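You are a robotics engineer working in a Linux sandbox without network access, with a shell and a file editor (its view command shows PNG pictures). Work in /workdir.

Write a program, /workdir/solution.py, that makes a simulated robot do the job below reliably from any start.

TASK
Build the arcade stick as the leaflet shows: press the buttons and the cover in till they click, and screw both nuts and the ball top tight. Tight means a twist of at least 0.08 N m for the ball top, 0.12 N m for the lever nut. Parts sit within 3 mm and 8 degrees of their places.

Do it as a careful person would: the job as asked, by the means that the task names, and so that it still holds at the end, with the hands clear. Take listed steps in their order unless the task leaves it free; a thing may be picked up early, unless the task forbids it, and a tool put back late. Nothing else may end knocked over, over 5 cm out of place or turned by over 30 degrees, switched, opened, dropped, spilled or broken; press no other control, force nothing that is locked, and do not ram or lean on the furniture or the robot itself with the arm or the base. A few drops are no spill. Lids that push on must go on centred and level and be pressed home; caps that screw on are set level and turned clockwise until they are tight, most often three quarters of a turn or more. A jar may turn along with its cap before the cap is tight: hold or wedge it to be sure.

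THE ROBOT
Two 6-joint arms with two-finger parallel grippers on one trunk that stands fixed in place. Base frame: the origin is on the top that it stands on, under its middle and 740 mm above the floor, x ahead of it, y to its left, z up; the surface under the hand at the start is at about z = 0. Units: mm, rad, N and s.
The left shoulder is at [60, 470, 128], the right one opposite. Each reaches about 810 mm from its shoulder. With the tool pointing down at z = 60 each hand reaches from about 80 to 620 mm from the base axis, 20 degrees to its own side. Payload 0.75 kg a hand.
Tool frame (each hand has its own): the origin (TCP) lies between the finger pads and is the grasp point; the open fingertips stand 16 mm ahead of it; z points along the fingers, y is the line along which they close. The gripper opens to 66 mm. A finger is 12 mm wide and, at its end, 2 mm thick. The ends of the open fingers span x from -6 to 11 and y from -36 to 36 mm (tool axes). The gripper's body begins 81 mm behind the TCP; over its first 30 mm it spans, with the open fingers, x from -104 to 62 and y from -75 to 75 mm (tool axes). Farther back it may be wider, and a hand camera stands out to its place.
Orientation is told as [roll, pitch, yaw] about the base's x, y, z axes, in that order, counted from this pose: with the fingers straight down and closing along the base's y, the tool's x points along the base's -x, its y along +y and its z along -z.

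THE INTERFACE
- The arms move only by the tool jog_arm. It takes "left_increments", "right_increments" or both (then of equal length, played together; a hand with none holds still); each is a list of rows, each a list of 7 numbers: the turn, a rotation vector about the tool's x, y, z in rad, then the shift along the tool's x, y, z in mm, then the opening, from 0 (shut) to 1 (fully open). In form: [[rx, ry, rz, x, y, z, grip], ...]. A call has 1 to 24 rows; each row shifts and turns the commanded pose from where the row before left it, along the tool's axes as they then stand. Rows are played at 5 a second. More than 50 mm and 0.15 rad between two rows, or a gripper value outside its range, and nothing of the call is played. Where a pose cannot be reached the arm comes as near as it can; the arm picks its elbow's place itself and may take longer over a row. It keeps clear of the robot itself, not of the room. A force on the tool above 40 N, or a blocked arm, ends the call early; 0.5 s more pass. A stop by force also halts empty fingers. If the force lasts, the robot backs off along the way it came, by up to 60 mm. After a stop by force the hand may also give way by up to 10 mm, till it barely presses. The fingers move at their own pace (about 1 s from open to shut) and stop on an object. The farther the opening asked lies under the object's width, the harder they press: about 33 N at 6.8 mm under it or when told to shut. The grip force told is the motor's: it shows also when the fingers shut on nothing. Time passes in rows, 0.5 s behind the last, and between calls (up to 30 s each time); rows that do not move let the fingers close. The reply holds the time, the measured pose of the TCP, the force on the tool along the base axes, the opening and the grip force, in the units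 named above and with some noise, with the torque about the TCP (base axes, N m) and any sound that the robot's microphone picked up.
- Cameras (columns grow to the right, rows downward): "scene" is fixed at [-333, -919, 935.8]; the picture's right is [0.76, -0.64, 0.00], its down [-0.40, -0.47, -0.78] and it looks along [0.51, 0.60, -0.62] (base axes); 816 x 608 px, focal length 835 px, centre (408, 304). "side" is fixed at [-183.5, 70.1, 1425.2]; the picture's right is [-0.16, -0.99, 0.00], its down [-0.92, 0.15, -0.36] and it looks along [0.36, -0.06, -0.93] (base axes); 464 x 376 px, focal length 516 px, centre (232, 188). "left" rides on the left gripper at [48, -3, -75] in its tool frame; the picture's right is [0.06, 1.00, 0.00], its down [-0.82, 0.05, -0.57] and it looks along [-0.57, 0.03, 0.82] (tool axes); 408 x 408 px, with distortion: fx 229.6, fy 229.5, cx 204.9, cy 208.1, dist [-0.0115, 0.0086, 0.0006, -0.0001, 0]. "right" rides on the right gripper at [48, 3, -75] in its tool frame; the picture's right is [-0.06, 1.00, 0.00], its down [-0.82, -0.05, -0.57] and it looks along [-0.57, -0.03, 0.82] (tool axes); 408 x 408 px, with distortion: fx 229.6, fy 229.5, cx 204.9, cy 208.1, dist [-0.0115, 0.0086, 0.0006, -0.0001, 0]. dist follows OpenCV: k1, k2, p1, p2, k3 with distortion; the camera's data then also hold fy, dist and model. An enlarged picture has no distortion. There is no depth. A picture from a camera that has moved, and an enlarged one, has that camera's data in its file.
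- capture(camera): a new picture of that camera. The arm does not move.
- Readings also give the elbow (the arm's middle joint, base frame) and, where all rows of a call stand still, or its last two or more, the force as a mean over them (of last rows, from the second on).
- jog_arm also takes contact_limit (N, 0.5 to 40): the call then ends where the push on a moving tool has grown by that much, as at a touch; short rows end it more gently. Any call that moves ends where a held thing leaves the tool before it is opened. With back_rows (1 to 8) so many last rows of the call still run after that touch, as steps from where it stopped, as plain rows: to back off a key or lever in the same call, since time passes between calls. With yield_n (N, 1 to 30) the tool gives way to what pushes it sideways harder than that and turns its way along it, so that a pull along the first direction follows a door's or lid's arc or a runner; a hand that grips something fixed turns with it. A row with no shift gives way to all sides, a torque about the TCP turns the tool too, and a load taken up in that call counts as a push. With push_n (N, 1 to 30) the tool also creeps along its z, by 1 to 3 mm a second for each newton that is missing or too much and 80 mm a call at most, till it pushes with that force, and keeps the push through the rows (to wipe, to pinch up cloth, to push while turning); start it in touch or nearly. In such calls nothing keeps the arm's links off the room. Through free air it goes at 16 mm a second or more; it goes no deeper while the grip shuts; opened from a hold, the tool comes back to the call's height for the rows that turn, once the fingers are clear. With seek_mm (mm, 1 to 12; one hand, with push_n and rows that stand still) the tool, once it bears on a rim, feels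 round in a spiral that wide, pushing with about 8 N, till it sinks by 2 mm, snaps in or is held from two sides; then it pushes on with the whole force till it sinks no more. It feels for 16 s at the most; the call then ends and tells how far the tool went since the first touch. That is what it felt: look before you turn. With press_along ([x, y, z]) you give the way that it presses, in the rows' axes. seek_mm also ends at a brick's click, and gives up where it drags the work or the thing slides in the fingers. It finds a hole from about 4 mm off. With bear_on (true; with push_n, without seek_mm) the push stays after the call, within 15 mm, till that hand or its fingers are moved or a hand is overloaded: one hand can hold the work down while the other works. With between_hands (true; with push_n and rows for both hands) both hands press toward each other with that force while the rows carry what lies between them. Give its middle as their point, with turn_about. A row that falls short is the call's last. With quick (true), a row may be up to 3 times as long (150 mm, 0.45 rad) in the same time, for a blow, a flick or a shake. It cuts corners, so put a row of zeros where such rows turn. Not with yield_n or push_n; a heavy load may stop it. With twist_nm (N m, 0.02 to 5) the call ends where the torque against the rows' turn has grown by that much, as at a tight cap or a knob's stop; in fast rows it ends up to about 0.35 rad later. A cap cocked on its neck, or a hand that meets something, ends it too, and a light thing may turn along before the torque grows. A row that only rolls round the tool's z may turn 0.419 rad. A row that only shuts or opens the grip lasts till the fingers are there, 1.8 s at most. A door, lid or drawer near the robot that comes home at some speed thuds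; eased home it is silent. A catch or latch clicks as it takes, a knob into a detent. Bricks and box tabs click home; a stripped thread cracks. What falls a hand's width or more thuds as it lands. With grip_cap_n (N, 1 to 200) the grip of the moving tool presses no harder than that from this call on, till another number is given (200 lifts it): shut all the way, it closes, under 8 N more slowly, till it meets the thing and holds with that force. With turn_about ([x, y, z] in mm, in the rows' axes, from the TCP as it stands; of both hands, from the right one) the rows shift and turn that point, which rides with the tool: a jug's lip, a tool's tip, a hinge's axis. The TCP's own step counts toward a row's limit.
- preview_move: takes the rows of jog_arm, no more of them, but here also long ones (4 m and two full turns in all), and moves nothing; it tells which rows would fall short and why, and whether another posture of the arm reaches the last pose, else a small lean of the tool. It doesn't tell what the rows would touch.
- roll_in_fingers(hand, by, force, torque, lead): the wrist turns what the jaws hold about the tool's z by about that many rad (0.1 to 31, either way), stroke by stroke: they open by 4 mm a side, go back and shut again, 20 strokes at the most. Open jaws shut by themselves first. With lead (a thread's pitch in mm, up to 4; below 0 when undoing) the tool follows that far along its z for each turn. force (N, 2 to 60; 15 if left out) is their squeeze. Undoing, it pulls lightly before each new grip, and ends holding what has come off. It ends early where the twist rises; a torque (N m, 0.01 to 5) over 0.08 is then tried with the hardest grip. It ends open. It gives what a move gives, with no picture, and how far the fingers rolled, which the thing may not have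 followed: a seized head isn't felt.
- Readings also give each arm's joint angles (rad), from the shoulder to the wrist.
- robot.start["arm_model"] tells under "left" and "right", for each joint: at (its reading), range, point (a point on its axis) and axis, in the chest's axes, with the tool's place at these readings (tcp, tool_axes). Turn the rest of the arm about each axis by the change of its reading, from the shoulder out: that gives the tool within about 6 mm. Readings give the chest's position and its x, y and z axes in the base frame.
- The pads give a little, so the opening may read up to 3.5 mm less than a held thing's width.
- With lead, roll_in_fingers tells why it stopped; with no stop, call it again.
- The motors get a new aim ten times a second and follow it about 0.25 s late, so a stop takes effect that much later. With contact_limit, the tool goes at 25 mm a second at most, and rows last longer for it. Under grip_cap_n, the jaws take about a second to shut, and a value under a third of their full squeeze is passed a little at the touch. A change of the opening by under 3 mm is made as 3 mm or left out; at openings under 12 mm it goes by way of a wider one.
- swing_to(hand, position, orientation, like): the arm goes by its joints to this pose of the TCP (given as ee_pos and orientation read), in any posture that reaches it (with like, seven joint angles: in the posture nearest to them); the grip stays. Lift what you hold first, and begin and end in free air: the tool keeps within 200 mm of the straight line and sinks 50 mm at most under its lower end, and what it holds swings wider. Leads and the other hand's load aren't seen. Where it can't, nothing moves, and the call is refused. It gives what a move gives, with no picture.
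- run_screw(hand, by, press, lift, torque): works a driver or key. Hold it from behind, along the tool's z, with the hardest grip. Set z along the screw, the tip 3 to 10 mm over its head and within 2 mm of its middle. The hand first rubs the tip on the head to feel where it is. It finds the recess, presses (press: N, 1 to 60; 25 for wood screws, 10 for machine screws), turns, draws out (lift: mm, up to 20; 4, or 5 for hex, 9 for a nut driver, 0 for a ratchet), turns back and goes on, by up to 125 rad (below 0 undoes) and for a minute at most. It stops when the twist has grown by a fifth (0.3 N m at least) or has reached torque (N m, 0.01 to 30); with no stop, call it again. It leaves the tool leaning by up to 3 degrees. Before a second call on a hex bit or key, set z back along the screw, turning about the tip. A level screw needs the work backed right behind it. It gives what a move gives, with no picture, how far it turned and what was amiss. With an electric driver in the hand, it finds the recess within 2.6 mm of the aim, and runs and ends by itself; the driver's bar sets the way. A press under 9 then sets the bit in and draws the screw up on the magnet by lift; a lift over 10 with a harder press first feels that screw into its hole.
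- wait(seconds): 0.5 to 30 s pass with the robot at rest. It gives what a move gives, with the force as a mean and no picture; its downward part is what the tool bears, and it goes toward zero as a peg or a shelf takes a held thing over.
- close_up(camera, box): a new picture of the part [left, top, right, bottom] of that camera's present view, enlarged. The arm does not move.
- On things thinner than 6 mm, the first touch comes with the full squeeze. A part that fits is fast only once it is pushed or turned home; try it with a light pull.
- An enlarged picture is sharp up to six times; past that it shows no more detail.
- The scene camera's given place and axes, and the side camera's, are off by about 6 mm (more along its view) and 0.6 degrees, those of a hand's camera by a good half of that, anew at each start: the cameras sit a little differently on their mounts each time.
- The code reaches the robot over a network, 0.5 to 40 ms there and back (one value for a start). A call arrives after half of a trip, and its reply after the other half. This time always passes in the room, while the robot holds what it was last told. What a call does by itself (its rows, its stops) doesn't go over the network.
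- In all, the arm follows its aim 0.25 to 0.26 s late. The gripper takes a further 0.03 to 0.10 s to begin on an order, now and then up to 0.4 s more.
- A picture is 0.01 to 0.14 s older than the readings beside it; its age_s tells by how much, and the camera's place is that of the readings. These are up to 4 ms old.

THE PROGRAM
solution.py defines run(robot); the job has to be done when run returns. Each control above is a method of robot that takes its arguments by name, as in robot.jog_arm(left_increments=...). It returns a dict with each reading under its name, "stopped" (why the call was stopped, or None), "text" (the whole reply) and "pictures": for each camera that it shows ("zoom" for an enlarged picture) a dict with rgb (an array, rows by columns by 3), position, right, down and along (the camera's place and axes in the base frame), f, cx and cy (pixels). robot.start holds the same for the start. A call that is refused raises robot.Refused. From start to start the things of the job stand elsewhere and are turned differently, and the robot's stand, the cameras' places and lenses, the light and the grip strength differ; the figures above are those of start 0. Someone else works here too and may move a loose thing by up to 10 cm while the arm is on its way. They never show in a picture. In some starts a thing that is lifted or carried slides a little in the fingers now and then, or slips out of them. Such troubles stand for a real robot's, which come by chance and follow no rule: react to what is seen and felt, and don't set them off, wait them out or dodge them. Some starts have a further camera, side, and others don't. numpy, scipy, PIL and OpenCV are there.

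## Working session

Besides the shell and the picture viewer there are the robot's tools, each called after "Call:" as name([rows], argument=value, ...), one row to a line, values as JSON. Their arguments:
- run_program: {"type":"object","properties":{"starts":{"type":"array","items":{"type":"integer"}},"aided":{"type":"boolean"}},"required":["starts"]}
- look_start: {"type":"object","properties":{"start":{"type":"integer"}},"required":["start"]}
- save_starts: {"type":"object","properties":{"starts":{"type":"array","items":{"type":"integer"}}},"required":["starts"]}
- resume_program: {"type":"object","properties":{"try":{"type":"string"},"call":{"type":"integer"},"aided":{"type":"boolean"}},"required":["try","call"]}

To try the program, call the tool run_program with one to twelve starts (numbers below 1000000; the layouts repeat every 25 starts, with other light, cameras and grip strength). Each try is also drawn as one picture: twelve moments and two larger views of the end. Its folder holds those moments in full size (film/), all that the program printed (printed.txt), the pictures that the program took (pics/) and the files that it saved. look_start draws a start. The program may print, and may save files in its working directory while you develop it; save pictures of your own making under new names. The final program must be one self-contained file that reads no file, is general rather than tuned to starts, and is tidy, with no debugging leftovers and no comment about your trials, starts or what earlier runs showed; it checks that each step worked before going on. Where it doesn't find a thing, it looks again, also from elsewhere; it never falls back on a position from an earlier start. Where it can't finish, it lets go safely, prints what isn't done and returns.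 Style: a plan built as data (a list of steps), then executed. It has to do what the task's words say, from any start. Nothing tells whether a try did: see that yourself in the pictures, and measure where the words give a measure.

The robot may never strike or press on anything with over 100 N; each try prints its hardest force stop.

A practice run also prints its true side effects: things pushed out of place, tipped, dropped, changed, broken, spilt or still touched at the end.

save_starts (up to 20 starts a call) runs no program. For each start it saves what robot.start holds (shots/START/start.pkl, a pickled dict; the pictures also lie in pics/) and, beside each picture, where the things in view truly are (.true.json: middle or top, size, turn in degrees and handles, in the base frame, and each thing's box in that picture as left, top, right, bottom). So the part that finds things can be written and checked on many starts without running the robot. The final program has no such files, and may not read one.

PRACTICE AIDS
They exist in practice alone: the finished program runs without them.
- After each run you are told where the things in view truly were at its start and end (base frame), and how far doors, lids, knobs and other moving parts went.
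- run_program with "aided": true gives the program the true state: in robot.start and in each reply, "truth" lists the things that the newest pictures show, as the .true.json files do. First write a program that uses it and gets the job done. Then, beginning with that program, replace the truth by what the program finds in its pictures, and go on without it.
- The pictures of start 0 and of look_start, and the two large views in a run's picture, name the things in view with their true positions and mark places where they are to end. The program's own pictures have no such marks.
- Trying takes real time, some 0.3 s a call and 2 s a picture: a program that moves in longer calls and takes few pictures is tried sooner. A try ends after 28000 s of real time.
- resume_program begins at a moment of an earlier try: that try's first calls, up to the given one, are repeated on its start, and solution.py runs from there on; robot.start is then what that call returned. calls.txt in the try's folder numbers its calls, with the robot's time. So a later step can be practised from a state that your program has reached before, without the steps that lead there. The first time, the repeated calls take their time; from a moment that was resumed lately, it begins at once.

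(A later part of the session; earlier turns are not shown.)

```bash
cd /workdir; cat src/d_hand.py
```

```text
# ---------------------------------------------------------------- arms

LIVE_JOINTS = [0, 1, 3, 4, 5, 6]
JOINT_MARGINS = np.array([0.06, 0.06, 0.25, 0.06, 0.06, 0.06])
JOINT_STIFFNESS = 1000 * np.array([43, 265, 227, 10, 37, 10])
ELBOW_ROOM = 500.0
ROLL_STEP = 0.41
FULL_OPENING = 66.0
TIP = 16.0
FOCAL, PICTURE_SIZE = 230.0, 408
FINGER = np.array([[13.3, 13.54, -10], [8.4, 1.52, TIP], [8.4, 0, TIP], [-1.5, -0.11, 15.8], [-12.7, 3.0, -15]])
FINGER_SHADOW = np.array([[20.4, 40, -42], [13.4, 13.6, -10], [8.4, 1.6, TIP], [8.4, 0, TIP], [-1.6, -0.1, TIP],
                          [-27.6, 7, -57], [-16.6, 40, -57]])
CAMERA_MOUNTS = {side: pose(turn((0, 0, k * 3.43 * DEG)) @ turn((0, -35.08 * DEG, 0)) @ turn((0, 0, 90 * DEG)), (47.9, k * 2.85, z))
                 for side, k, z in (("left", -1, -75.1), ("right", 1, -73.6))}


def finger(outline, width, side):
    return (outline + (0, width / 2, 0)) * (1, side, 1)


def eased(rows):
    """Shares of a move, row by row, that start and end it gently."""
    speeds = np.convolve(np.ones(max(int(rows + 1), 3)), (1, 2, 1))
    return np.cumsum(speeds) / speeds.sum()


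def roll(angle, opening):
    """Rows that roll the tool clockwise."""
    count = max(1, int(np.ceil(abs(angle) / ROLL_STEP - 0.01)))
    return [[0, 0, float(angle) / count, 0, 0, 0, opening / FULL_OPENING]] * count


def box_skin(low, high, step):
    grid = np.stack(np.meshgrid(*[np.linspace(a, b, int((b - a) / step) + 2) for a, b in zip(low, high)]), -1).reshape(-1, 3)
    return grid[((grid == low) | (grid == high)).any(1)]


GRIPPER_BODY = np.vstack([box_skin(low, high, 22) for low, high in (
    ((-34, -76, -102), (28, 76, -73)), ((20, -22, -97), (62, 22, -73)),
    ((-112, -27, -137), (-34, 27, -95)), ((-40, -30, -220), (30, 30, -137)))])


def gripper_skin(width):
    """Points on the gripper, in the tool's frame, with the room that each is to keep."""
    rows = []
    for z in (16, 12, 8, 3, -3, -10, -20, -32, -45, -58, -72):
        back, front = np.interp(z, (-50, -15, 16), (-26, -12.7, -1.5)), np.interp(z, (-50, -10, 16), (27, 13.3, 8.4))
        inner, outer = 0.1 * (TIP - z), np.interp(z, (-45, -10, 16), (29, 13.5, 1.5))
        rows += [(x, k * (width / 2 + y), z, 0.04 * (TIP - z)) for k in (-1, 1) for y in (inner, outer)
                 for x in np.linspace(back, front, 3 if z > -5 else 5)]
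    return np.vstack([rows, np.c_[GRIPPER_BODY, np.full(len(GRIPPER_BODY), 7.0)]])


class Chain:
    """The kinematics of an arm as its motors read it."""

    def __init__(self, model, chest):
        self.at = np.array(model["at"])[LIVE_JOINTS]
        self.limits = np.array(model["range"])[LIVE_JOINTS]
        self.points = carry(chest, model["point"])[LIVE_JOINTS]
        self.axes = unit(np.array(model["axis"])[LIVE_JOINTS] @ chest[:3, :3].T)
        self.tool = chest @ from_axes(model["tool_axes"], model["tcp"])
        self.shoulder = self.points[1]

    def frames(self, joints):
        """The tool's pose, and a point on the axis of each joint with that axis."""
        rotation, origin = np.eye(3), np.zeros(3)
        points, axes = [], []
        for point, axis, angle in zip(self.points, self.axes, joints - self.at):
            points.append(rotation @ point + origin)
            axes.append(rotation @ axis)
            rotation = rotation @ turn(axis * angle)
            origin = points[-1] - rotation @ point
        return pose(rotation, origin) @ self.tool, np.array(points), np.array(axes)

    def forward(self, joints):
        return self.frames(joints)[0]

    def jacobian(self, joints):
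        tool, points, axes = self.frames(joints)
        return tool, np.vstack([np.cross(axes, tool[:3, 3] - points).T, axes.T])

    def bearing(self, position):
        return np.arctan2(*(position - self.shoulder)[1::-1])

    def solve(self, goal, seed=None):
        """The joint angles for a pose, or None where the arm does not reach it."""
        if seed is None:
            seed = self.at.copy()
            seed[0] += self.axes[0, 2] * wrap(self.bearing(goal[:3, 3]) - self.bearing(self.tool[:3, 3]))
            tool, _, axes = self.frames(seed)
            seed[5] = wrap(seed[5] + axes[5, 2] * wrap(yaw_of(goal) - yaw_of(tool)))
        joints = np.array(seed, float)
        scale = np.array([1, 1, 1, 200, 200, 200.0])
        for _ in range(30):
            tool, slope = self.jacobian(joints)
            miss = scale * np.r_[goal[:3, 3] - tool[:3, 3], turn_of(goal[:3, :3] @ tool[:3, :3].T)]
            if length(miss) < 0.003:
                return joints
            slope = slope * scale[:, None]
            step = np.linalg.solve(slope.T @ slope + np.eye(6), slope.T @ miss)
            joints += step * min(1, 0.4 / np.abs(step).max())
        return None

    def load(self, joints):
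        """How heavily the arm's weight bears on the shoulder."""
        _, points, axes = self.frames(joints)
        outward = np.cross(axes[1], UP)
        return (0.75 * (points[2] - points[1]) + 1.35 * (points[4] - points[1])) @ outward / 300


class Hand:
    """An arm with its gripper and camera.  Poses are true ones, as far as the calibration tells."""

    ERROR_SPREAD = np.r_[np.array([1, 1, 1.5, 3, 3, 3]) * DEG, 2, 2, 2, 0.3 * DEG, 0.3 * DEG, 0.01 * DEG,
                         4, 4, 4, np.full(3, 0.4 * DEG), 0.1 * DEG]

    def __init__(self, robot, side):
        start = robot.start
        self.robot, self.side, self.sign = robot, side, 1 if side == "left" else -1
        self.chain = Chain(start["arm_model"][side], from_axes(start["chest axes"], start["chest position"]))
        self.snaps = 0
        self.read(start)
        self.told_mount = CAMERA_MOUNTS[side]
        self.errors = np.zeros(len(self.ERROR_SPREAD))
        self.command, self.anchored = self.chain.forward(self.joints), False
        self.grip = 1.0
        self.way = np.zeros(6)
        self.learnt = np.zeros((2, 6))
        self.held = None

    # what the readings mean

    def read(self, reply):
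        self.reply = reply
        told = pose(Rotation.from_euler("xyz", self.reading("orientation")).as_matrix() @ DOWN, self.reading("ee_pos"))
        rough = np.array(self.reading("joint angles"))[LIVE_JOINTS]
        fine = self.chain.solve(told, rough)
        self.joints = rough if fine is None else fine
        self.width = self.reading("width")
        self.snaps += any(line.startswith("heard") and "snap" in line for line in reply.get("text", "").splitlines())
        return reply

    def reading(self, name):
        return self.reply[f"{self.side}_{name}"]

    def holds(self, form):
        return -4.5 < self.width - form.grip_width < 1.5 and self.grip == 0

    def bias(self, joints):
        return self.errors[:6] + np.eye(6)[1] * self.errors[18] * self.chain.load(joints)

    @property
    def base(self):
        foot = shift(*self.chain.shoulder)
        return foot @ twist(self.errors[6:12]) @ inverse(foot)

    @property
    def mount(self):
        return self.told_mount @ twist(self.errors[12:18])

    def pose_at(self, joints):
        return self.base @ self.chain.forward(joints + self.bias(joints))

    @property
    def pose(self):
        return self.pose_at(self.joints)

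    def joints_for(self, goal, seed=None):
        true = self.chain.solve(inverse(self.base) @ goal, None if seed is None else seed + self.errors[:6])
        return None if true is None else true - self.bias(true)

    def allows(self, joints):
        """Whether a posture keeps off the joints' stops and the elbow off the room beside the bench."""
        low, high = self.chain.limits.T
        return bool((joints > low + JOINT_MARGINS).all() and (joints < high - 0.06).all()
                    and abs(self.chain.frames(joints)[1][2, 1]) < ELBOW_ROOM)

    def reach(self, goal, seed=None):
        joints = self.joints_for(goal, seed)
        return joints if joints is not None and self.allows(joints) else None

    def reach_near(self, goal):
        """A posture for a pose that may give way toward the middle of the arm's range."""
        outward = (goal[:3, 3] - self.chain.shoulder) * (1, 1, 0)
        way = unit(outward) * np.sign(400 - length(outward))
        for distance in range(0, 200, 15):
            joints = self.reach(shift(*way * distance) @ goal)
            if joints is not None:
                return joints
        return None

    def skin(self, postures, width, load=None):
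        """Points on the arm, its gripper and its load in these postures, with the room that each is to keep."""
        on_tool = gripper_skin(width)
        if load is not None:
            points = carry(load.pose, load.kind.form.skin)
            on_tool = np.vstack([on_tool, np.c_[points, np.zeros(len(points))]])
        rows = []
        for joints in postures:
            tool, points, _ = self.chain.frames(joints + self.bias(joints))
            forearm = np.linspace(points[4], points[2], 8)
            rows += [np.c_[carry(self.base @ tool, on_tool[:, :3]), on_tool[:, 3]], np.c_[forearm, np.full(8, 45.0)]]
        rows = np.vstack(rows)
        return rows[:, :3], rows[:, 3]

    # seeing

    def look_at(self, place, radius):
        """An enlarged picture of what lies within a radius of a place."""
        point = carry(inverse(self.pose @ self.mount), place)
        half = int(np.clip(radius * FOCAL * length(point) / point[2] ** 2, 34, PICTURE_SIZE / 2))
        left, top = np.clip(FOCAL * point[:2] / point[2] + PICTURE_SIZE / 2 - half, 0, PICTURE_SIZE - 2 * half).astype(int).tolist()
        return self.look([left, top, left + 2 * half, top + 2 * half])

    def look(self, box=None):
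        if box is None:
            return self.view_of(self.robot.capture(camera=self.side)["pictures"][self.side])
        return self.view_of(self.robot.close_up(camera=self.side, box=box)["pictures"]["zoom"])

    def view_of(self, picture):
        view = View(picture)
        joints = self.chain.solve(view.told @ inverse(self.told_mount), self.joints)
        view.joints = self.joints = self.joints if joints is None else joints
        view.pose = self.pose @ self.mount
        margin = (1.0 if self.errors.any() else 7.0) * view.focal[0] / 100
        for side in (-1, 1):
            view.cover(carry(inverse(self.mount), finger(FINGER_SHADOW, self.width, side)), margin)
        view.free[:2] = view.free[-2:] = view.free[:, :2] = view.free[:, -2:] = 0
        return view

    def find_fingers(self, view):
        """Fits the outline of the open fingers, which tells how the camera sits on the gripper."""
        rows = []
        for side in (-1, 1):
            corners = finger(FINGER, self.width, side)[::side]
            rows += [stroke(a, b, 0.7) for a, b in zip(corners, corners[1:])]
        rows = with_contrast(np.vstack(rows), LIGHTER)
        bare = copy(view)
        bare.free = np.ones_like(view.free)
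        prior, sigma = inverse(self.told_mount), (4, 4, 4, 0.5 * DEG, 0.5 * DEG, 0.5 * DEG)
        fits = [fit_edges(bare, lambda seen: rows[bare.shows(carry(seen, rows[:, :3]))], prior, sigma,
                          (12, 8, 5, 3, 2, 1.5), prior @ shift(x, y, 0)) for x in (-5, 0, 5) for y in (-5, 0, 5)]
        return max(fits, key=lambda fit: fit.matched)

    # moving

    def lag(self, joints, way):
        """How far each joint stays from its command when it last moved the given way (+1 or -1)."""
        load = self.chain.load(joints)
        sag = np.array([0, 5 + 8 * load, 5, 0, 1.5, 0])
        friction = np.array([2.7, 7.5 + 4.8 * abs(load), 9, 3.5, 4.5, 4.3])
        learnt = self.learnt[0] * (1 - way) / 2 + self.learnt[1] * (1 + way) / 2
        return (sag - way * friction) / 1000 + learnt

    def anchor(self):
        """Gives the arm a command that is known, without moving it; only in free air."""
        self.way = np.zeros(6)
        command = self.chain.forward(self.joints - self.lag(self.joints, self.way))
        self.read(self.robot.swing_to(hand=self.side, position=command[:3, 3].tolist(), like=self.reading("joint angles"),
                                      orientation=Rotation.from_matrix(command[:3, :3] @ DOWN).as_euler("xyz").tolist()))
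        self.command, self.anchored = command, True

    def jog(self, rows, **options):
        """Plays rows; tells whether a rise of the twist ended them."""
        stopped = self.read(self.robot.jog_arm(**{self.side + "_increments": rows}, **options))["stopped"]
        for row in rows:
            self.command, self.grip = self.command @ pose(turn(row[:3]), row[3:6]), float(row[6])
        if stopped:
            self.command, self.anchored = self.chain.forward(self.joints), False
            if "torque grew" not in stopped:
                raise Trouble(f"the {self.side} hand {stopped}")
        return bool(stopped)

    def send(self, commands):
        """Plays commanded joint angles, a row each."""
        poses = [self.command]
        for joints in commands:
            start = poses[-1]
            step = twist_of(inverse(start) @ self.chain.forward(joints))
            count = int(max(length(step[:3]) / 48, length(step[3:]) / 0.145)) + 1
            poses += [start @ twist(step * k / count) for k in range(1, count + 1)]
        rows = [[*np.roll(twist_of(inverse(a) @ b), 3).tolist(), self.grip] for a, b in zip(poses, poses[1:])]
        for first in range(0, len(rows), 24):
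            self.jog(rows[first:first + 24])

    def follow(self, path):
        """Leads the joints through a path of readings, making up for their sag and friction."""
        path = np.array([self.joints] + list(path))
        commands = []
        for k, joints in enumerate(path):
            change = path[min(k + 2, len(path) - 1)] - path[max(k - 2, 0)]
            self.way = np.where(np.abs(change) > 0.0007, np.sign(change), self.way if k else 0)
            commands.append(joints - self.lag(joints, self.way))
        self.send(commands)

    def route(self, goal, start=None, pace=35.0):
        """Joint angles on the way to goal joint angles, along an arc round the shoulder."""
        start = self.joints if start is None else start
        ends = np.array([self.chain.forward(joints)[:3, 3] for joints in (start, goal)])
        bearings = np.unwrap([self.chain.bearing(end) for end in ends])
        radii = length((ends - self.chain.shoulder)[:, :2])
        size = max(length(ends[1] - ends[0]) / pace, np.abs(goal - start).max() / 0.11)
        path = []
        for t in eased(size)[:-1]:
            seed = start + t * (goal - start)
            bearing, radius, z = (a + t * (b - a) for a, b in (bearings, radii, ends[:, 2]))
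            x, y = self.chain.shoulder[:2] + radius * np.array([np.cos(bearing), np.sin(bearing)])
            joints = self.chain.solve(pose(self.chain.forward(seed)[:3, :3], (x, y, z)), seed)
            path.append(seed if joints is None else joints)
        return path + [goal]

    def line(self, goal, pace, start=None):
        """Joint angles on the straight way to a pose."""
        path = [self.joints if start is None else start]
        here = self.pose_at(path[0])
        step = twist_of(inverse(here) @ goal)
        for t in eased(max(length(step[:3]) / pace, length(step[3:]) / 0.1)):
            path.append(self.joints_for(here @ twist(step * t), path[-1]))
            if path[-1] is None:
                raise Trouble(f"the {self.side} hand cannot reach there")
        return path[1:]

    def go(self, path):
        """Follows a path through free air, and corrects the lag of the joints by how far they miss its end."""
        self.follow(path)
        for row, way in enumerate((-1, 1)):
            self.learnt[row] += 0.3 * np.clip(self.joints - path[-1], -0.008, 0.008) * (self.way == way)

    def rise(self, height, pace=14.0):
        self.follow(self.line(raised(self.pose, height), pace))

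    def miss(self, goal):
        return self.pose[:3, 3] - goal[:3, 3]

    def settle(self, goal, tolerance, pace=12.0, weights=(1, 1, 0.4)):
        """Goes straight to a pose and makes up for what the joints' friction leaves."""
        for _ in range(4):
            self.go(self.line(goal, pace))
            if length(self.miss(goal) * weights) < tolerance:
                break

    def push(self, start, end):
        """Bears straight down on what the tool touches, with a force that grows from start to end."""
        joints = self.joints
        per_newton = -self.chain.jacobian(joints)[1][2] / JOINT_STIFFNESS
        self.way = np.sign(per_newton) * (np.abs(per_newton) > 1e-4)
        hold = joints - self.lag(joints, self.way)
        self.send([hold + force * per_newton for force in np.linspace(start, end, 4)])

    def strokes(self, stroke, place):
        """Takes hold at a place and turns clockwise, in as many strokes as go into a call.

        Gives the angle turned, or None where the twist rose.
        """
        opening = self.grip * FULL_OPENING
        nudge = np.clip(0.6 * carry(inverse(self.pose), place), -2, 2)
        forth = roll(0, 0) + roll(stroke, 0)
        again = roll(0, opening) + roll(-stroke, opening) + forth
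        count = (23 - len(forth)) // len(again)
        if self.jog([[0, 0, 0, *nudge.tolist(), self.grip]] + forth + again * count, twist_nm=0.08):
            self.relax()
            return None
        return (count + 1) * stroke

    def wind_back(self, wrist, opening):
        """Lets go, and rolls back to an angle of the wrist."""
        self.jog(roll(0, opening) + roll(self.joints[5] - wrist, opening))

    def tighten(self, goal):
        """Takes hold and turns on in small steps; tells whether the twist reached a goal."""
        self.set_opening(0)
        step = 0.05
        for _ in range(8):
            self.jog(roll(step / 2, 0) * 2)
            lacking = goal - self.reading("wrist_torque")[2]
            note("twist", goal - lacking, self.width, self.pose[:3, 3], self.reading("force"))
            if lacking < 0:
                return True
            step = np.clip(0.8 * lacking, 0.04, 0.12)
        return False

    def relax(self):
        """Takes the make-up for friction out of the command, so that the arm does not creep on."""
        self.way = np.zeros(6)
        self.send([self.joints - self.lag(self.joints, self.way)])

    def set_opening(self, width, **options):
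        self.grip = float(np.clip(width / FULL_OPENING, 0, 1))
        self.jog([[0, 0, 0, 0, 0, 0, self.grip]], **options)


def calibrate(hands, fingers, sightings, case):
    """Finds the arms' errors and the case's pose that best explain the sightings of both."""
    def root(fit, shift_floor, turn_floor, scale):
        floor = np.diag(np.repeat([shift_floor, turn_floor], 3) ** 2)
        spread_ = np.linalg.inv(fit.weight + np.diag([1e-3] * 3 + [10] * 3)) * scale ** 2 + floor
        return np.linalg.cholesky(np.linalg.inv(spread_)).T

    finger_roots = [root(fingers[hand], 0.1, 0.1 * DEG, 1.0) for hand in hands]
    case_roots = [root(fit, 0.35, 0.1 * DEG, 1.5) for _, _, fit in sightings]
    size = len(Hand.ERROR_SPREAD)

    def apply(values):
        for k, hand in enumerate(hands):
            hand.errors = values[3 + k * size:3 + (k + 1) * size] * Hand.ERROR_SPREAD
        return case @ level(10 * values[0], 10 * values[1], 0, 3 * DEG * values[2])

    def misses(values):
        placed = apply(values)
        rows = [values[:3] / 5, values[3:]]
        rows += [scale @ twist_of(inverse(fingers[hand].seen) @ inverse(hand.mount))
                 for hand, scale in zip(hands, finger_roots)]
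        for (hand, joints, fit), scale in zip(sightings, case_roots):
            miss = scale @ twist_of(inverse(hand.pose_at(joints) @ hand.mount @ fit.seen) @ placed)
            rows.append(miss / (1 + miss @ miss / 100) ** 0.25)
        return np.concatenate(rows)

    first = np.concatenate([np.zeros(3)] + [hand.errors / Hand.ERROR_SPREAD for hand in hands])
    return apply(least_squares(misses, first, method="lm", xtol=1e-4, ftol=1e-4).x)
```

```bash
cd /workdir; cat src/f_bench.py src/g_skills.py
```

```text
# ---------------------------------------------------------------- getting about

WIDE_SEARCH, NEAR_SEARCH = (8, 6, 6, 4, 4, 3, 2, 1.5, 1.2), (4, 3, 2, 1.5, 1.2)
# Looks of the left hand, mirrored for the right: aim (x, y), yaw and pitch in degrees, distance.
CALIBRATION_LOOKS = [((0, 30), 0, 0, 290), ((-10, -20), 45, 0, 220), ((20, 80), 0, 0, 170),
                     ((-20, 40), -50, 28, 310), ((0, 50), -95, 32, 320), ((10, 50), -130, 20, 260),
                     ((-10, -10), -140, 0, 230), ((20, -30), -70, 0, 190), ((-20, 60), -90, -8, 200)]
SURVEY_LOOKS = [((300, 70), -90, 0, 390), ((80, 270), -170, 20, 390), ((300, 240), -90, 0, 390),
                ((550, 340), 0, 8, 390), ((330, 410), 90, 0, 390)]
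SURVEY_BOXES = [None, [0, 0, 208, 208], [200, 0, 408, 208]]


def sight_pose(target, yaw, pitch, distance, angle=10 * DEG):
    """The tool's pose that shows a target at a distance, this far off the fingers' direction."""
    sight = np.array([48 - distance * np.sin(angle), 0, distance * np.cos(angle) - 75])
    return tool_pose(target, yaw, pitch) @ shift(*-sight)


def square(place, reach):
    return np.r_[np.maximum(place[:2] - reach, BENCH_AREA[:2]), np.minimum(place[:2] + reach, BENCH_AREA[2:])]


class Rig:
    """Both hands in the room: calibration, free moves and the survey."""

    def __init__(self, robot):
        self.hands = [Hand(robot, side) for side in ("left", "right")]
        self.busy = self.hands[0]
        self.room = Room()

    def other(self, hand):
        return self.hands[hand is self.hands[0]]

    def gap(self, hand, postures, width, load=None, apart_from=None):
        return clearance(self.room.obstacles(apart_from), *hand.skin(postures, width, load))

    def ways(self, hand, goal):
        """Paths to a posture, the plainest first."""
        def over(joints, height):
            here = hand.pose_at(joints)
            return joints if here[2, 3] >= height else hand.reach(raised(here, height - here[2, 3]), joints)

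        ends = hand.joints, goal
        yield [goal]
        for height in (120, 150, 190):
            yield [over(joints, height) for joints in ends] + [goal]
        for x, y, height in ((330, 330, 170), (300, 230, 200), (380, 400, 230)):
            hubs = [hand.reach(pose(hand.pose_at(joints)[:3, :3], (x, hand.sign * y, height)), joints) for joints in ends]
            yield [over(ends[0], 120)] + hubs + [over(goal, 120), goal]

    def travel(self, hand, goal):
        """Moves a hand to a posture, round whatever stands in the way."""
        if goal is None:
            raise Trouble(f"the {hand.side} hand cannot reach there")
        if not hand.anchored:
            hand.anchor()
        enough = min(15.0, self.gap(hand, [hand.joints, goal], hand.width, hand.held) - 1)
        best = (-np.inf, None)
        for stops in self.ways(hand, goal):
            path = [hand.joints]
            for stop in stops:
                if stop is not None and np.abs(stop - path[-1]).max() > 1e-4:
                    path += hand.route(stop, path[-1])
            halves = [(a + b) / 2 for a, b in zip(path, path[1:])]
            best = max(best, (self.gap(hand, path + halves, hand.width, hand.held), path), key=lambda entry: entry[0])
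            if best[0] >= enough:
                break
        if best[0] < min(enough, 0.0):
            raise Trouble(f"the {hand.side} hand finds no free way")
        hand.go(best[1][1:] or [goal])
        if length(hand.miss(hand.pose_at(goal))) > 20:
            hand.anchored = False
            raise Trouble(f"the {hand.side} hand did not get where it was sent")

    def park(self, hand):
        aside = tool_pose((330, hand.sign * 400, 240), 0)
        if length(hand.miss(aside)) > 30:
            self.travel(hand, hand.reach(aside))

    def take_turn(self, hand):
        self.park(self.other(hand))
        self.busy = hand

    def sight_case(self, view, reach, turns):
        trials = search_case(view, inverse(view.pose) @ self.room.case, reach, np.arange(-turns, turns + 1, 2.5) * DEG)
        fits = [fit_case(view, trial, (30, 30, 30, 0.1, 0.1, 0.1), WIDE_SEARCH, self.room.fitted) for trial in trials[:3]]
        best = max(fits, key=lambda fit: fit.matched)
        return best if best.share > 0.6 and best.matched > 150 else None

    def search_for_case(self, hand):
        """Finds the case anew from high above."""
        self.take_turn(hand)
        for yaw in (0, -45, 45):
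            aim = self.room.case[:3, 3] + (0, hand.sign * 30, 0)
            self.travel(hand, hand.reach_near(sight_pose(aim, hand.sign * yaw * DEG, 0, 290)))
            view = hand.look()
            fit = self.sight_case(view, 120, 35)
            if fit:
                self.room.place_case(view.pose @ fit.seen)
                return
        raise Trouble("the case is not to be found")

    def calibrate(self):
        room, sightings = self.room, []
        fingers = {hand: hand.find_fingers(hand.look()) for hand in self.hands}
        for hand in self.hands:
            self.take_turn(hand)
            for (x, y), yaw, pitch, distance in CALIBRATION_LOOKS:
                aim = room.case[:3, 3] + (x, hand.sign * y, 0)
                self.travel(hand, hand.reach_near(sight_pose(aim, hand.sign * yaw * DEG, pitch * DEG, distance)))
                view = hand.look()
                known = sum(seen_by is hand for seen_by, _, _ in sightings)
                fit = self.sight_case(view, *((30, 5) if known else (110, 20)))
                if fit:
                    sightings.append((hand, view.joints, fit))
                    if len(sightings) == 1:
                        room.place_case(view.pose @ fit.seen)
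                    if known in (0, 3):
                        room.case = calibrate(self.hands, fingers, sightings, room.case)
            if sum(seen_by is hand for seen_by, _, _ in sightings) < 4:
                raise Trouble(f"the {hand.side} camera does not find the case")
        room.case = calibrate(self.hands, fingers, sightings, room.case)

    def survey(self, aside=0):
        """Maps the bench; the looks are turned aside by so many degrees."""
        views = []
        for hand in self.hands[::-1]:
            self.take_turn(hand)
            hand.grip = 1.0
            for (x, y), yaw, pitch, distance in SURVEY_LOOKS:
                aim = np.array([x, hand.sign * y, 0])
                self.travel(hand, hand.reach_near(sight_pose(aim, hand.sign * (yaw + aside) * DEG, pitch * DEG, distance)))
                views += [hand.look(box) for box in SURVEY_BOXES]
        if self.room.leaflet is None:
            self.room.map_furniture(views[::len(SURVEY_BOXES)])
        for view in views:
            self.room.add(view, detect(view, KINDS, square(view.pose[:3, 3], 400)))


# ---------------------------------------------------------------- picking parts up and putting them down

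PAD_MIDDLE = 3.4
STANDOFF = 70.0
AHEAD_BOX = [84, 10, 324, 250]
PITCHES = np.array([0, 12, -12, 22, -22, 32, -30, 40]) * DEG
PITCH_COST = 1 / (4 * DEG)


@dataclass
class Grasp:
    hand: Hand
    thing: Thing
    on_part: np.ndarray
    opening: float
    cost: float


def shortfall(gap):
    return np.inf if gap < 0.5 else 12 / gap + max(0.0, 6 - gap)


def cheapest(entries):
    return min(entries, key=lambda entry: entry[0], default=(np.inf, None))


def loose_sigma(form, lean):
    return 4, 4, 4, lean, lean, 3 * DEG if form.symmetry else 1e-4


class Handler(Rig):
    """Finds loose parts, takes them, and sets them down."""

    def grasp(self, hand, thing, on_part, pitch):
        """What speaks against taking a part in this way where it stands."""
        tool, width = thing.pose @ on_part, thing.kind.form.grip_width
        joints = hand.reach(tool)
        before = None if joints is None else hand.reach(tool @ shift(0, 0, -STANDOFF), joints)
        if before is None or abs(joints[5]) > 2.7:
            return Grasp(hand, thing, on_part, width, np.inf)
        postures = [joints + t * (before - joints) for t in (0, 0.15, 0.3, 0.6, 1)]
        cost, opening = shortfall(self.gap(hand, postures, width + 12, apart_from=thing)), width + 12
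        if cost > 3:
            cost, opening = min((cost, opening), (3 + shortfall(self.gap(hand, postures, width + 7, apart_from=thing)), width + 7))
        return Grasp(hand, thing, on_part, opening, cost + abs(pitch) * PITCH_COST + 0.4 * abs(joints[5]))

    def grasps(self, hand, thing, pitch):
        """The few best ways for a hand to take a part with its fingers leaning by a pitch."""
        if length((thing.place - hand.chain.shoulder)[:2]) > 620 + 200 * np.sin(abs(pitch)):
            return []
        form = thing.kind.form
        found = [self.grasp(hand, thing, form.grasp(yaw, pitch), pitch) for yaw in form.grip_yaws]
        return sorted((grasp for grasp in found if grasp.cost < np.inf), key=lambda grasp: grasp.cost)[:2]

    def placing(self, hand, form, in_hand, seat, turns, heights, roll=0.0):
        """The best turn of a part on a seat, as a cost and the part's pose.

        in_hand is the part's pose in the tool's frame; the fingers have to be free at the two heights
        over the seat, and on the way through a clockwise roll.
        """
        found = []
        inward = unit((self.room.case[:3, 3] - seat[:3, 3]) * (1, 1, 0))
        for yaw in turns:
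            placed = seat @ level(0, 0, 0, yaw)
            tools = [raised(placed, height) @ inverse(in_hand) for height in heights]
            tools += [raised(placed @ level(0, 0, 0, -t * roll), heights[0]) @ inverse(in_hand)
                      for t in np.linspace(0, 1, int(roll / 0.4) + 1)[1:]]
            postures = [hand.reach(tools[0])]
            while postures[-1] is not None and len(postures) < len(tools):
                postures.append(hand.reach(tools[len(postures)], postures[-1]))
            if postures[-1] is not None and max(abs(joints[5]) for joints in postures) < 2.85:
                cost = shortfall(self.gap(hand, postures, form.grip_width + 6) + 2)
                cost += 1.5 * (1 - tools[0][:3, 0] @ inward) + 0.2 * (abs(postures[0][5]) + abs(postures[0][5] - hand.joints[5]))
                found.append((cost, placed))
        return cheapest(found)

    def measure(self, view, thing, reach):
        """The pose in which a loose part stands."""
        form, prior = thing.kind.form, inverse(view.pose) @ thing.pose
        fit = fit_form(view, form, prior, loose_sigma(form, 0.4 * DEG), reach)
        note("  raw", twist_of(inverse(prior) @ fit.seen)[:3], fit.matched, fit.tried)
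        seen = view.pose @ weigh(form, fit.seen, prior, (5, 5, 1.2))
        return level(*seen[:3, 3], yaw_of(seen))

    def sight_again(self, view, thing):
        """Renews the map round a part from a close look; gives the part where it still stands there."""
        room, area = self.room, square(thing.place, 60 + thing.kind.form.radius)
        room.loose.remove(thing)
        room.add(view, detect(view, [thing.kind], area, 0.5) + detect(view, [kind for kind in KINDS if kind is not thing.kind], area))
        for found in room.loose:
            if found.kind is thing.kind and length(found.place - thing.place) < 14:
                period = thing.kind.form.symmetry
                found.pose = level(*found.place, yaw_of(thing.pose) + (period and wrap(yaw_of(found.pose) - yaw_of(thing.pose), period)))
                return found
        return None

    def look_round(self, place, kind):
        """Looks at the surroundings of a place from several sides, till one more part of a kind shows."""
        known = len(self.room.parts(kind))
        hand = min(self.hands, key=lambda hand: length(place - hand.chain.shoulder))
        self.take_turn(hand)
        hand.grip = 1.0
        for side in (0, 90, -90):
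            yaw = hand.chain.bearing(place) + side * DEG
            self.travel(hand, hand.reach_near(sight_pose(place, yaw, 0, 320, 16 * DEG)))
            view = hand.look_at(place, 135)
            self.room.add(view, detect(view, KINDS, square(place, 170)))
            if len(self.room.parts(kind)) > known:
                return

    def pick(self, grasp):
        hand, form = grasp.hand, grasp.thing.kind.form
        self.take_turn(hand)
        hand.grip = 1.0
        self.travel(hand, hand.reach(grasp.thing.pose @ grasp.on_part @ shift(0, 0, -STANDOFF)))
        view = hand.look(AHEAD_BOX)
        thing = self.sight_again(view, grasp.thing)
        if thing is None:
            self.look_round(grasp.thing.place, grasp.thing.kind)
            raise Trouble(f"the {grasp.thing.kind.name} is no longer where it was")
        if self.grasp(hand, thing, grasp.on_part, 0).cost > grasp.cost + 6:
            raise Trouble(f"something is in the way of the {thing.kind.name}")
        thing.pose = self.measure(view, thing, 1.5)
        note("found", thing.place, grasp.thing.place, thing.score)
        hand.grip = grasp.opening / FULL_OPENING
        hand.go(hand.line(thing.pose @ grasp.on_part @ shift(0, 0, -26), 14))
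        view = hand.look(AHEAD_BOX)
        thing.pose = self.measure(view, thing, 1.5)
        if likeness(view, form, inverse(view.pose) @ thing.pose, 0.2) < 0.4:
            raise Trouble(f"the {thing.kind.name} has moved")
        tool = thing.pose @ grasp.on_part
        hand.settle(tool, 1.4, 7.0, (1, 1, 0.8))
        if length(hand.miss(tool)) > 3.5:
            raise Trouble(f"the fingers do not get round the {thing.kind.name}")
        hand.set_opening(0, grip_cap_n=200)
        note("width", hand.width, hand.miss(tool), hand.reading("force"))
        hand.held = Thing(thing.kind, inverse(hand.pose) @ thing.pose)
        self.room.loose.remove(thing)
        self.feel(hand, (0.8, 3.0, 0.8))
        hand.rise(45)

    def feel(self, hand, doubt):
        """Measures how the part sits in the fingers; doubt is how far it may have shifted, along the tool's axes."""
        held = hand.held
        form = held.kind.form
        if not hand.holds(form):
            raise Trouble(f"the {held.kind.name} is not between the fingers")
        view = hand.look(AHEAD_BOX)
        prior = inverse(hand.mount) @ held.pose
        fit, tipped = (fit_form(view, form, prior, loose_sigma(form, lean), 2.0) for lean in (0.1 * DEG, 4 * DEG))
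        change = twist_of(inverse(prior) @ tipped.seen)
        note("  tipped ", change[:3], change[3:] / DEG, tipped.matched, tipped.tried)
        if tipped.share > 1.15 * fit.share:
            fit = tipped
        change = twist_of(inverse(held.pose) @ hand.mount @ fit.seen)
        note("  in hand", held.pose[:3, :3] @ change[:3], change[3:] / DEG, fit.matched, fit.tried, "w", hand.width)
        held.pose = hand.mount @ weigh(form, fit.seen, prior, doubt, inverse(hand.mount))
        note("held", held.place)

    def let_go(self, hand, rise):
        hand.set_opening(hand.held.kind.form.grip_width + 7)
        hand.held = None
        hand.go(hand.line(hand.pose @ shift(0, 0, -rise), 9))

    def free_spots(self, radius, near):
        """Flat, empty places on the bench, those nearest to a place first."""
        circle = np.vstack([spots(2 * radius * k / 4, 0) for k in range(1, 5)] + [ring(2 * radius, 0).rim(0, 6)[:, :3]])
        grid = np.array([(x, y, 0.0) for x in range(100, 520, 20) for y in range(-400, 401, 20)])
        for spot in grid[np.argsort(length(grid - near))]:
            spot = spot + UP * self.room.floor(spot)
            if clearance(self.room.obstacles(), circle + spot + UP * 1.0, 0.0) > 2:
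                yield level(*spot)

    def put_down(self, hand, taker):
        """Sets the held part down where the taker can take it with its fingers straight down."""
        held = hand.held
        form = held.kind.form
        near = np.array([330.0, 60 * (hand.sign + taker.sign) + 100 * (hand is taker) * hand.sign, 0])
        for spot in islice(self.free_spots(form.radius + 22, near), 40):
            cost, placed = self.placing(hand, form, held.pose, spot, np.arange(0, 360, 30) * DEG, (0, 40))
            if cost < 10 and any(grasp.cost < 6 for grasp in self.grasps(taker, Thing(held.kind, placed), 0)):
                break
        else:
            raise Trouble(f"there is no room to set the {held.kind.name} down")
        self.travel(hand, hand.reach(raised(placed, 40) @ inverse(held.pose)))
        self.feel(hand, (0.5, 0.5, 0.5))
        hand.follow(hand.line(raised(placed, -2) @ inverse(held.pose), 7))
        place = (hand.pose @ held.pose)[:3, 3]
        self.room.loose.append(Thing(held.kind, level(*place[:2], placed[2, 3], yaw_of(placed))))
        self.let_go(hand, 45)
```

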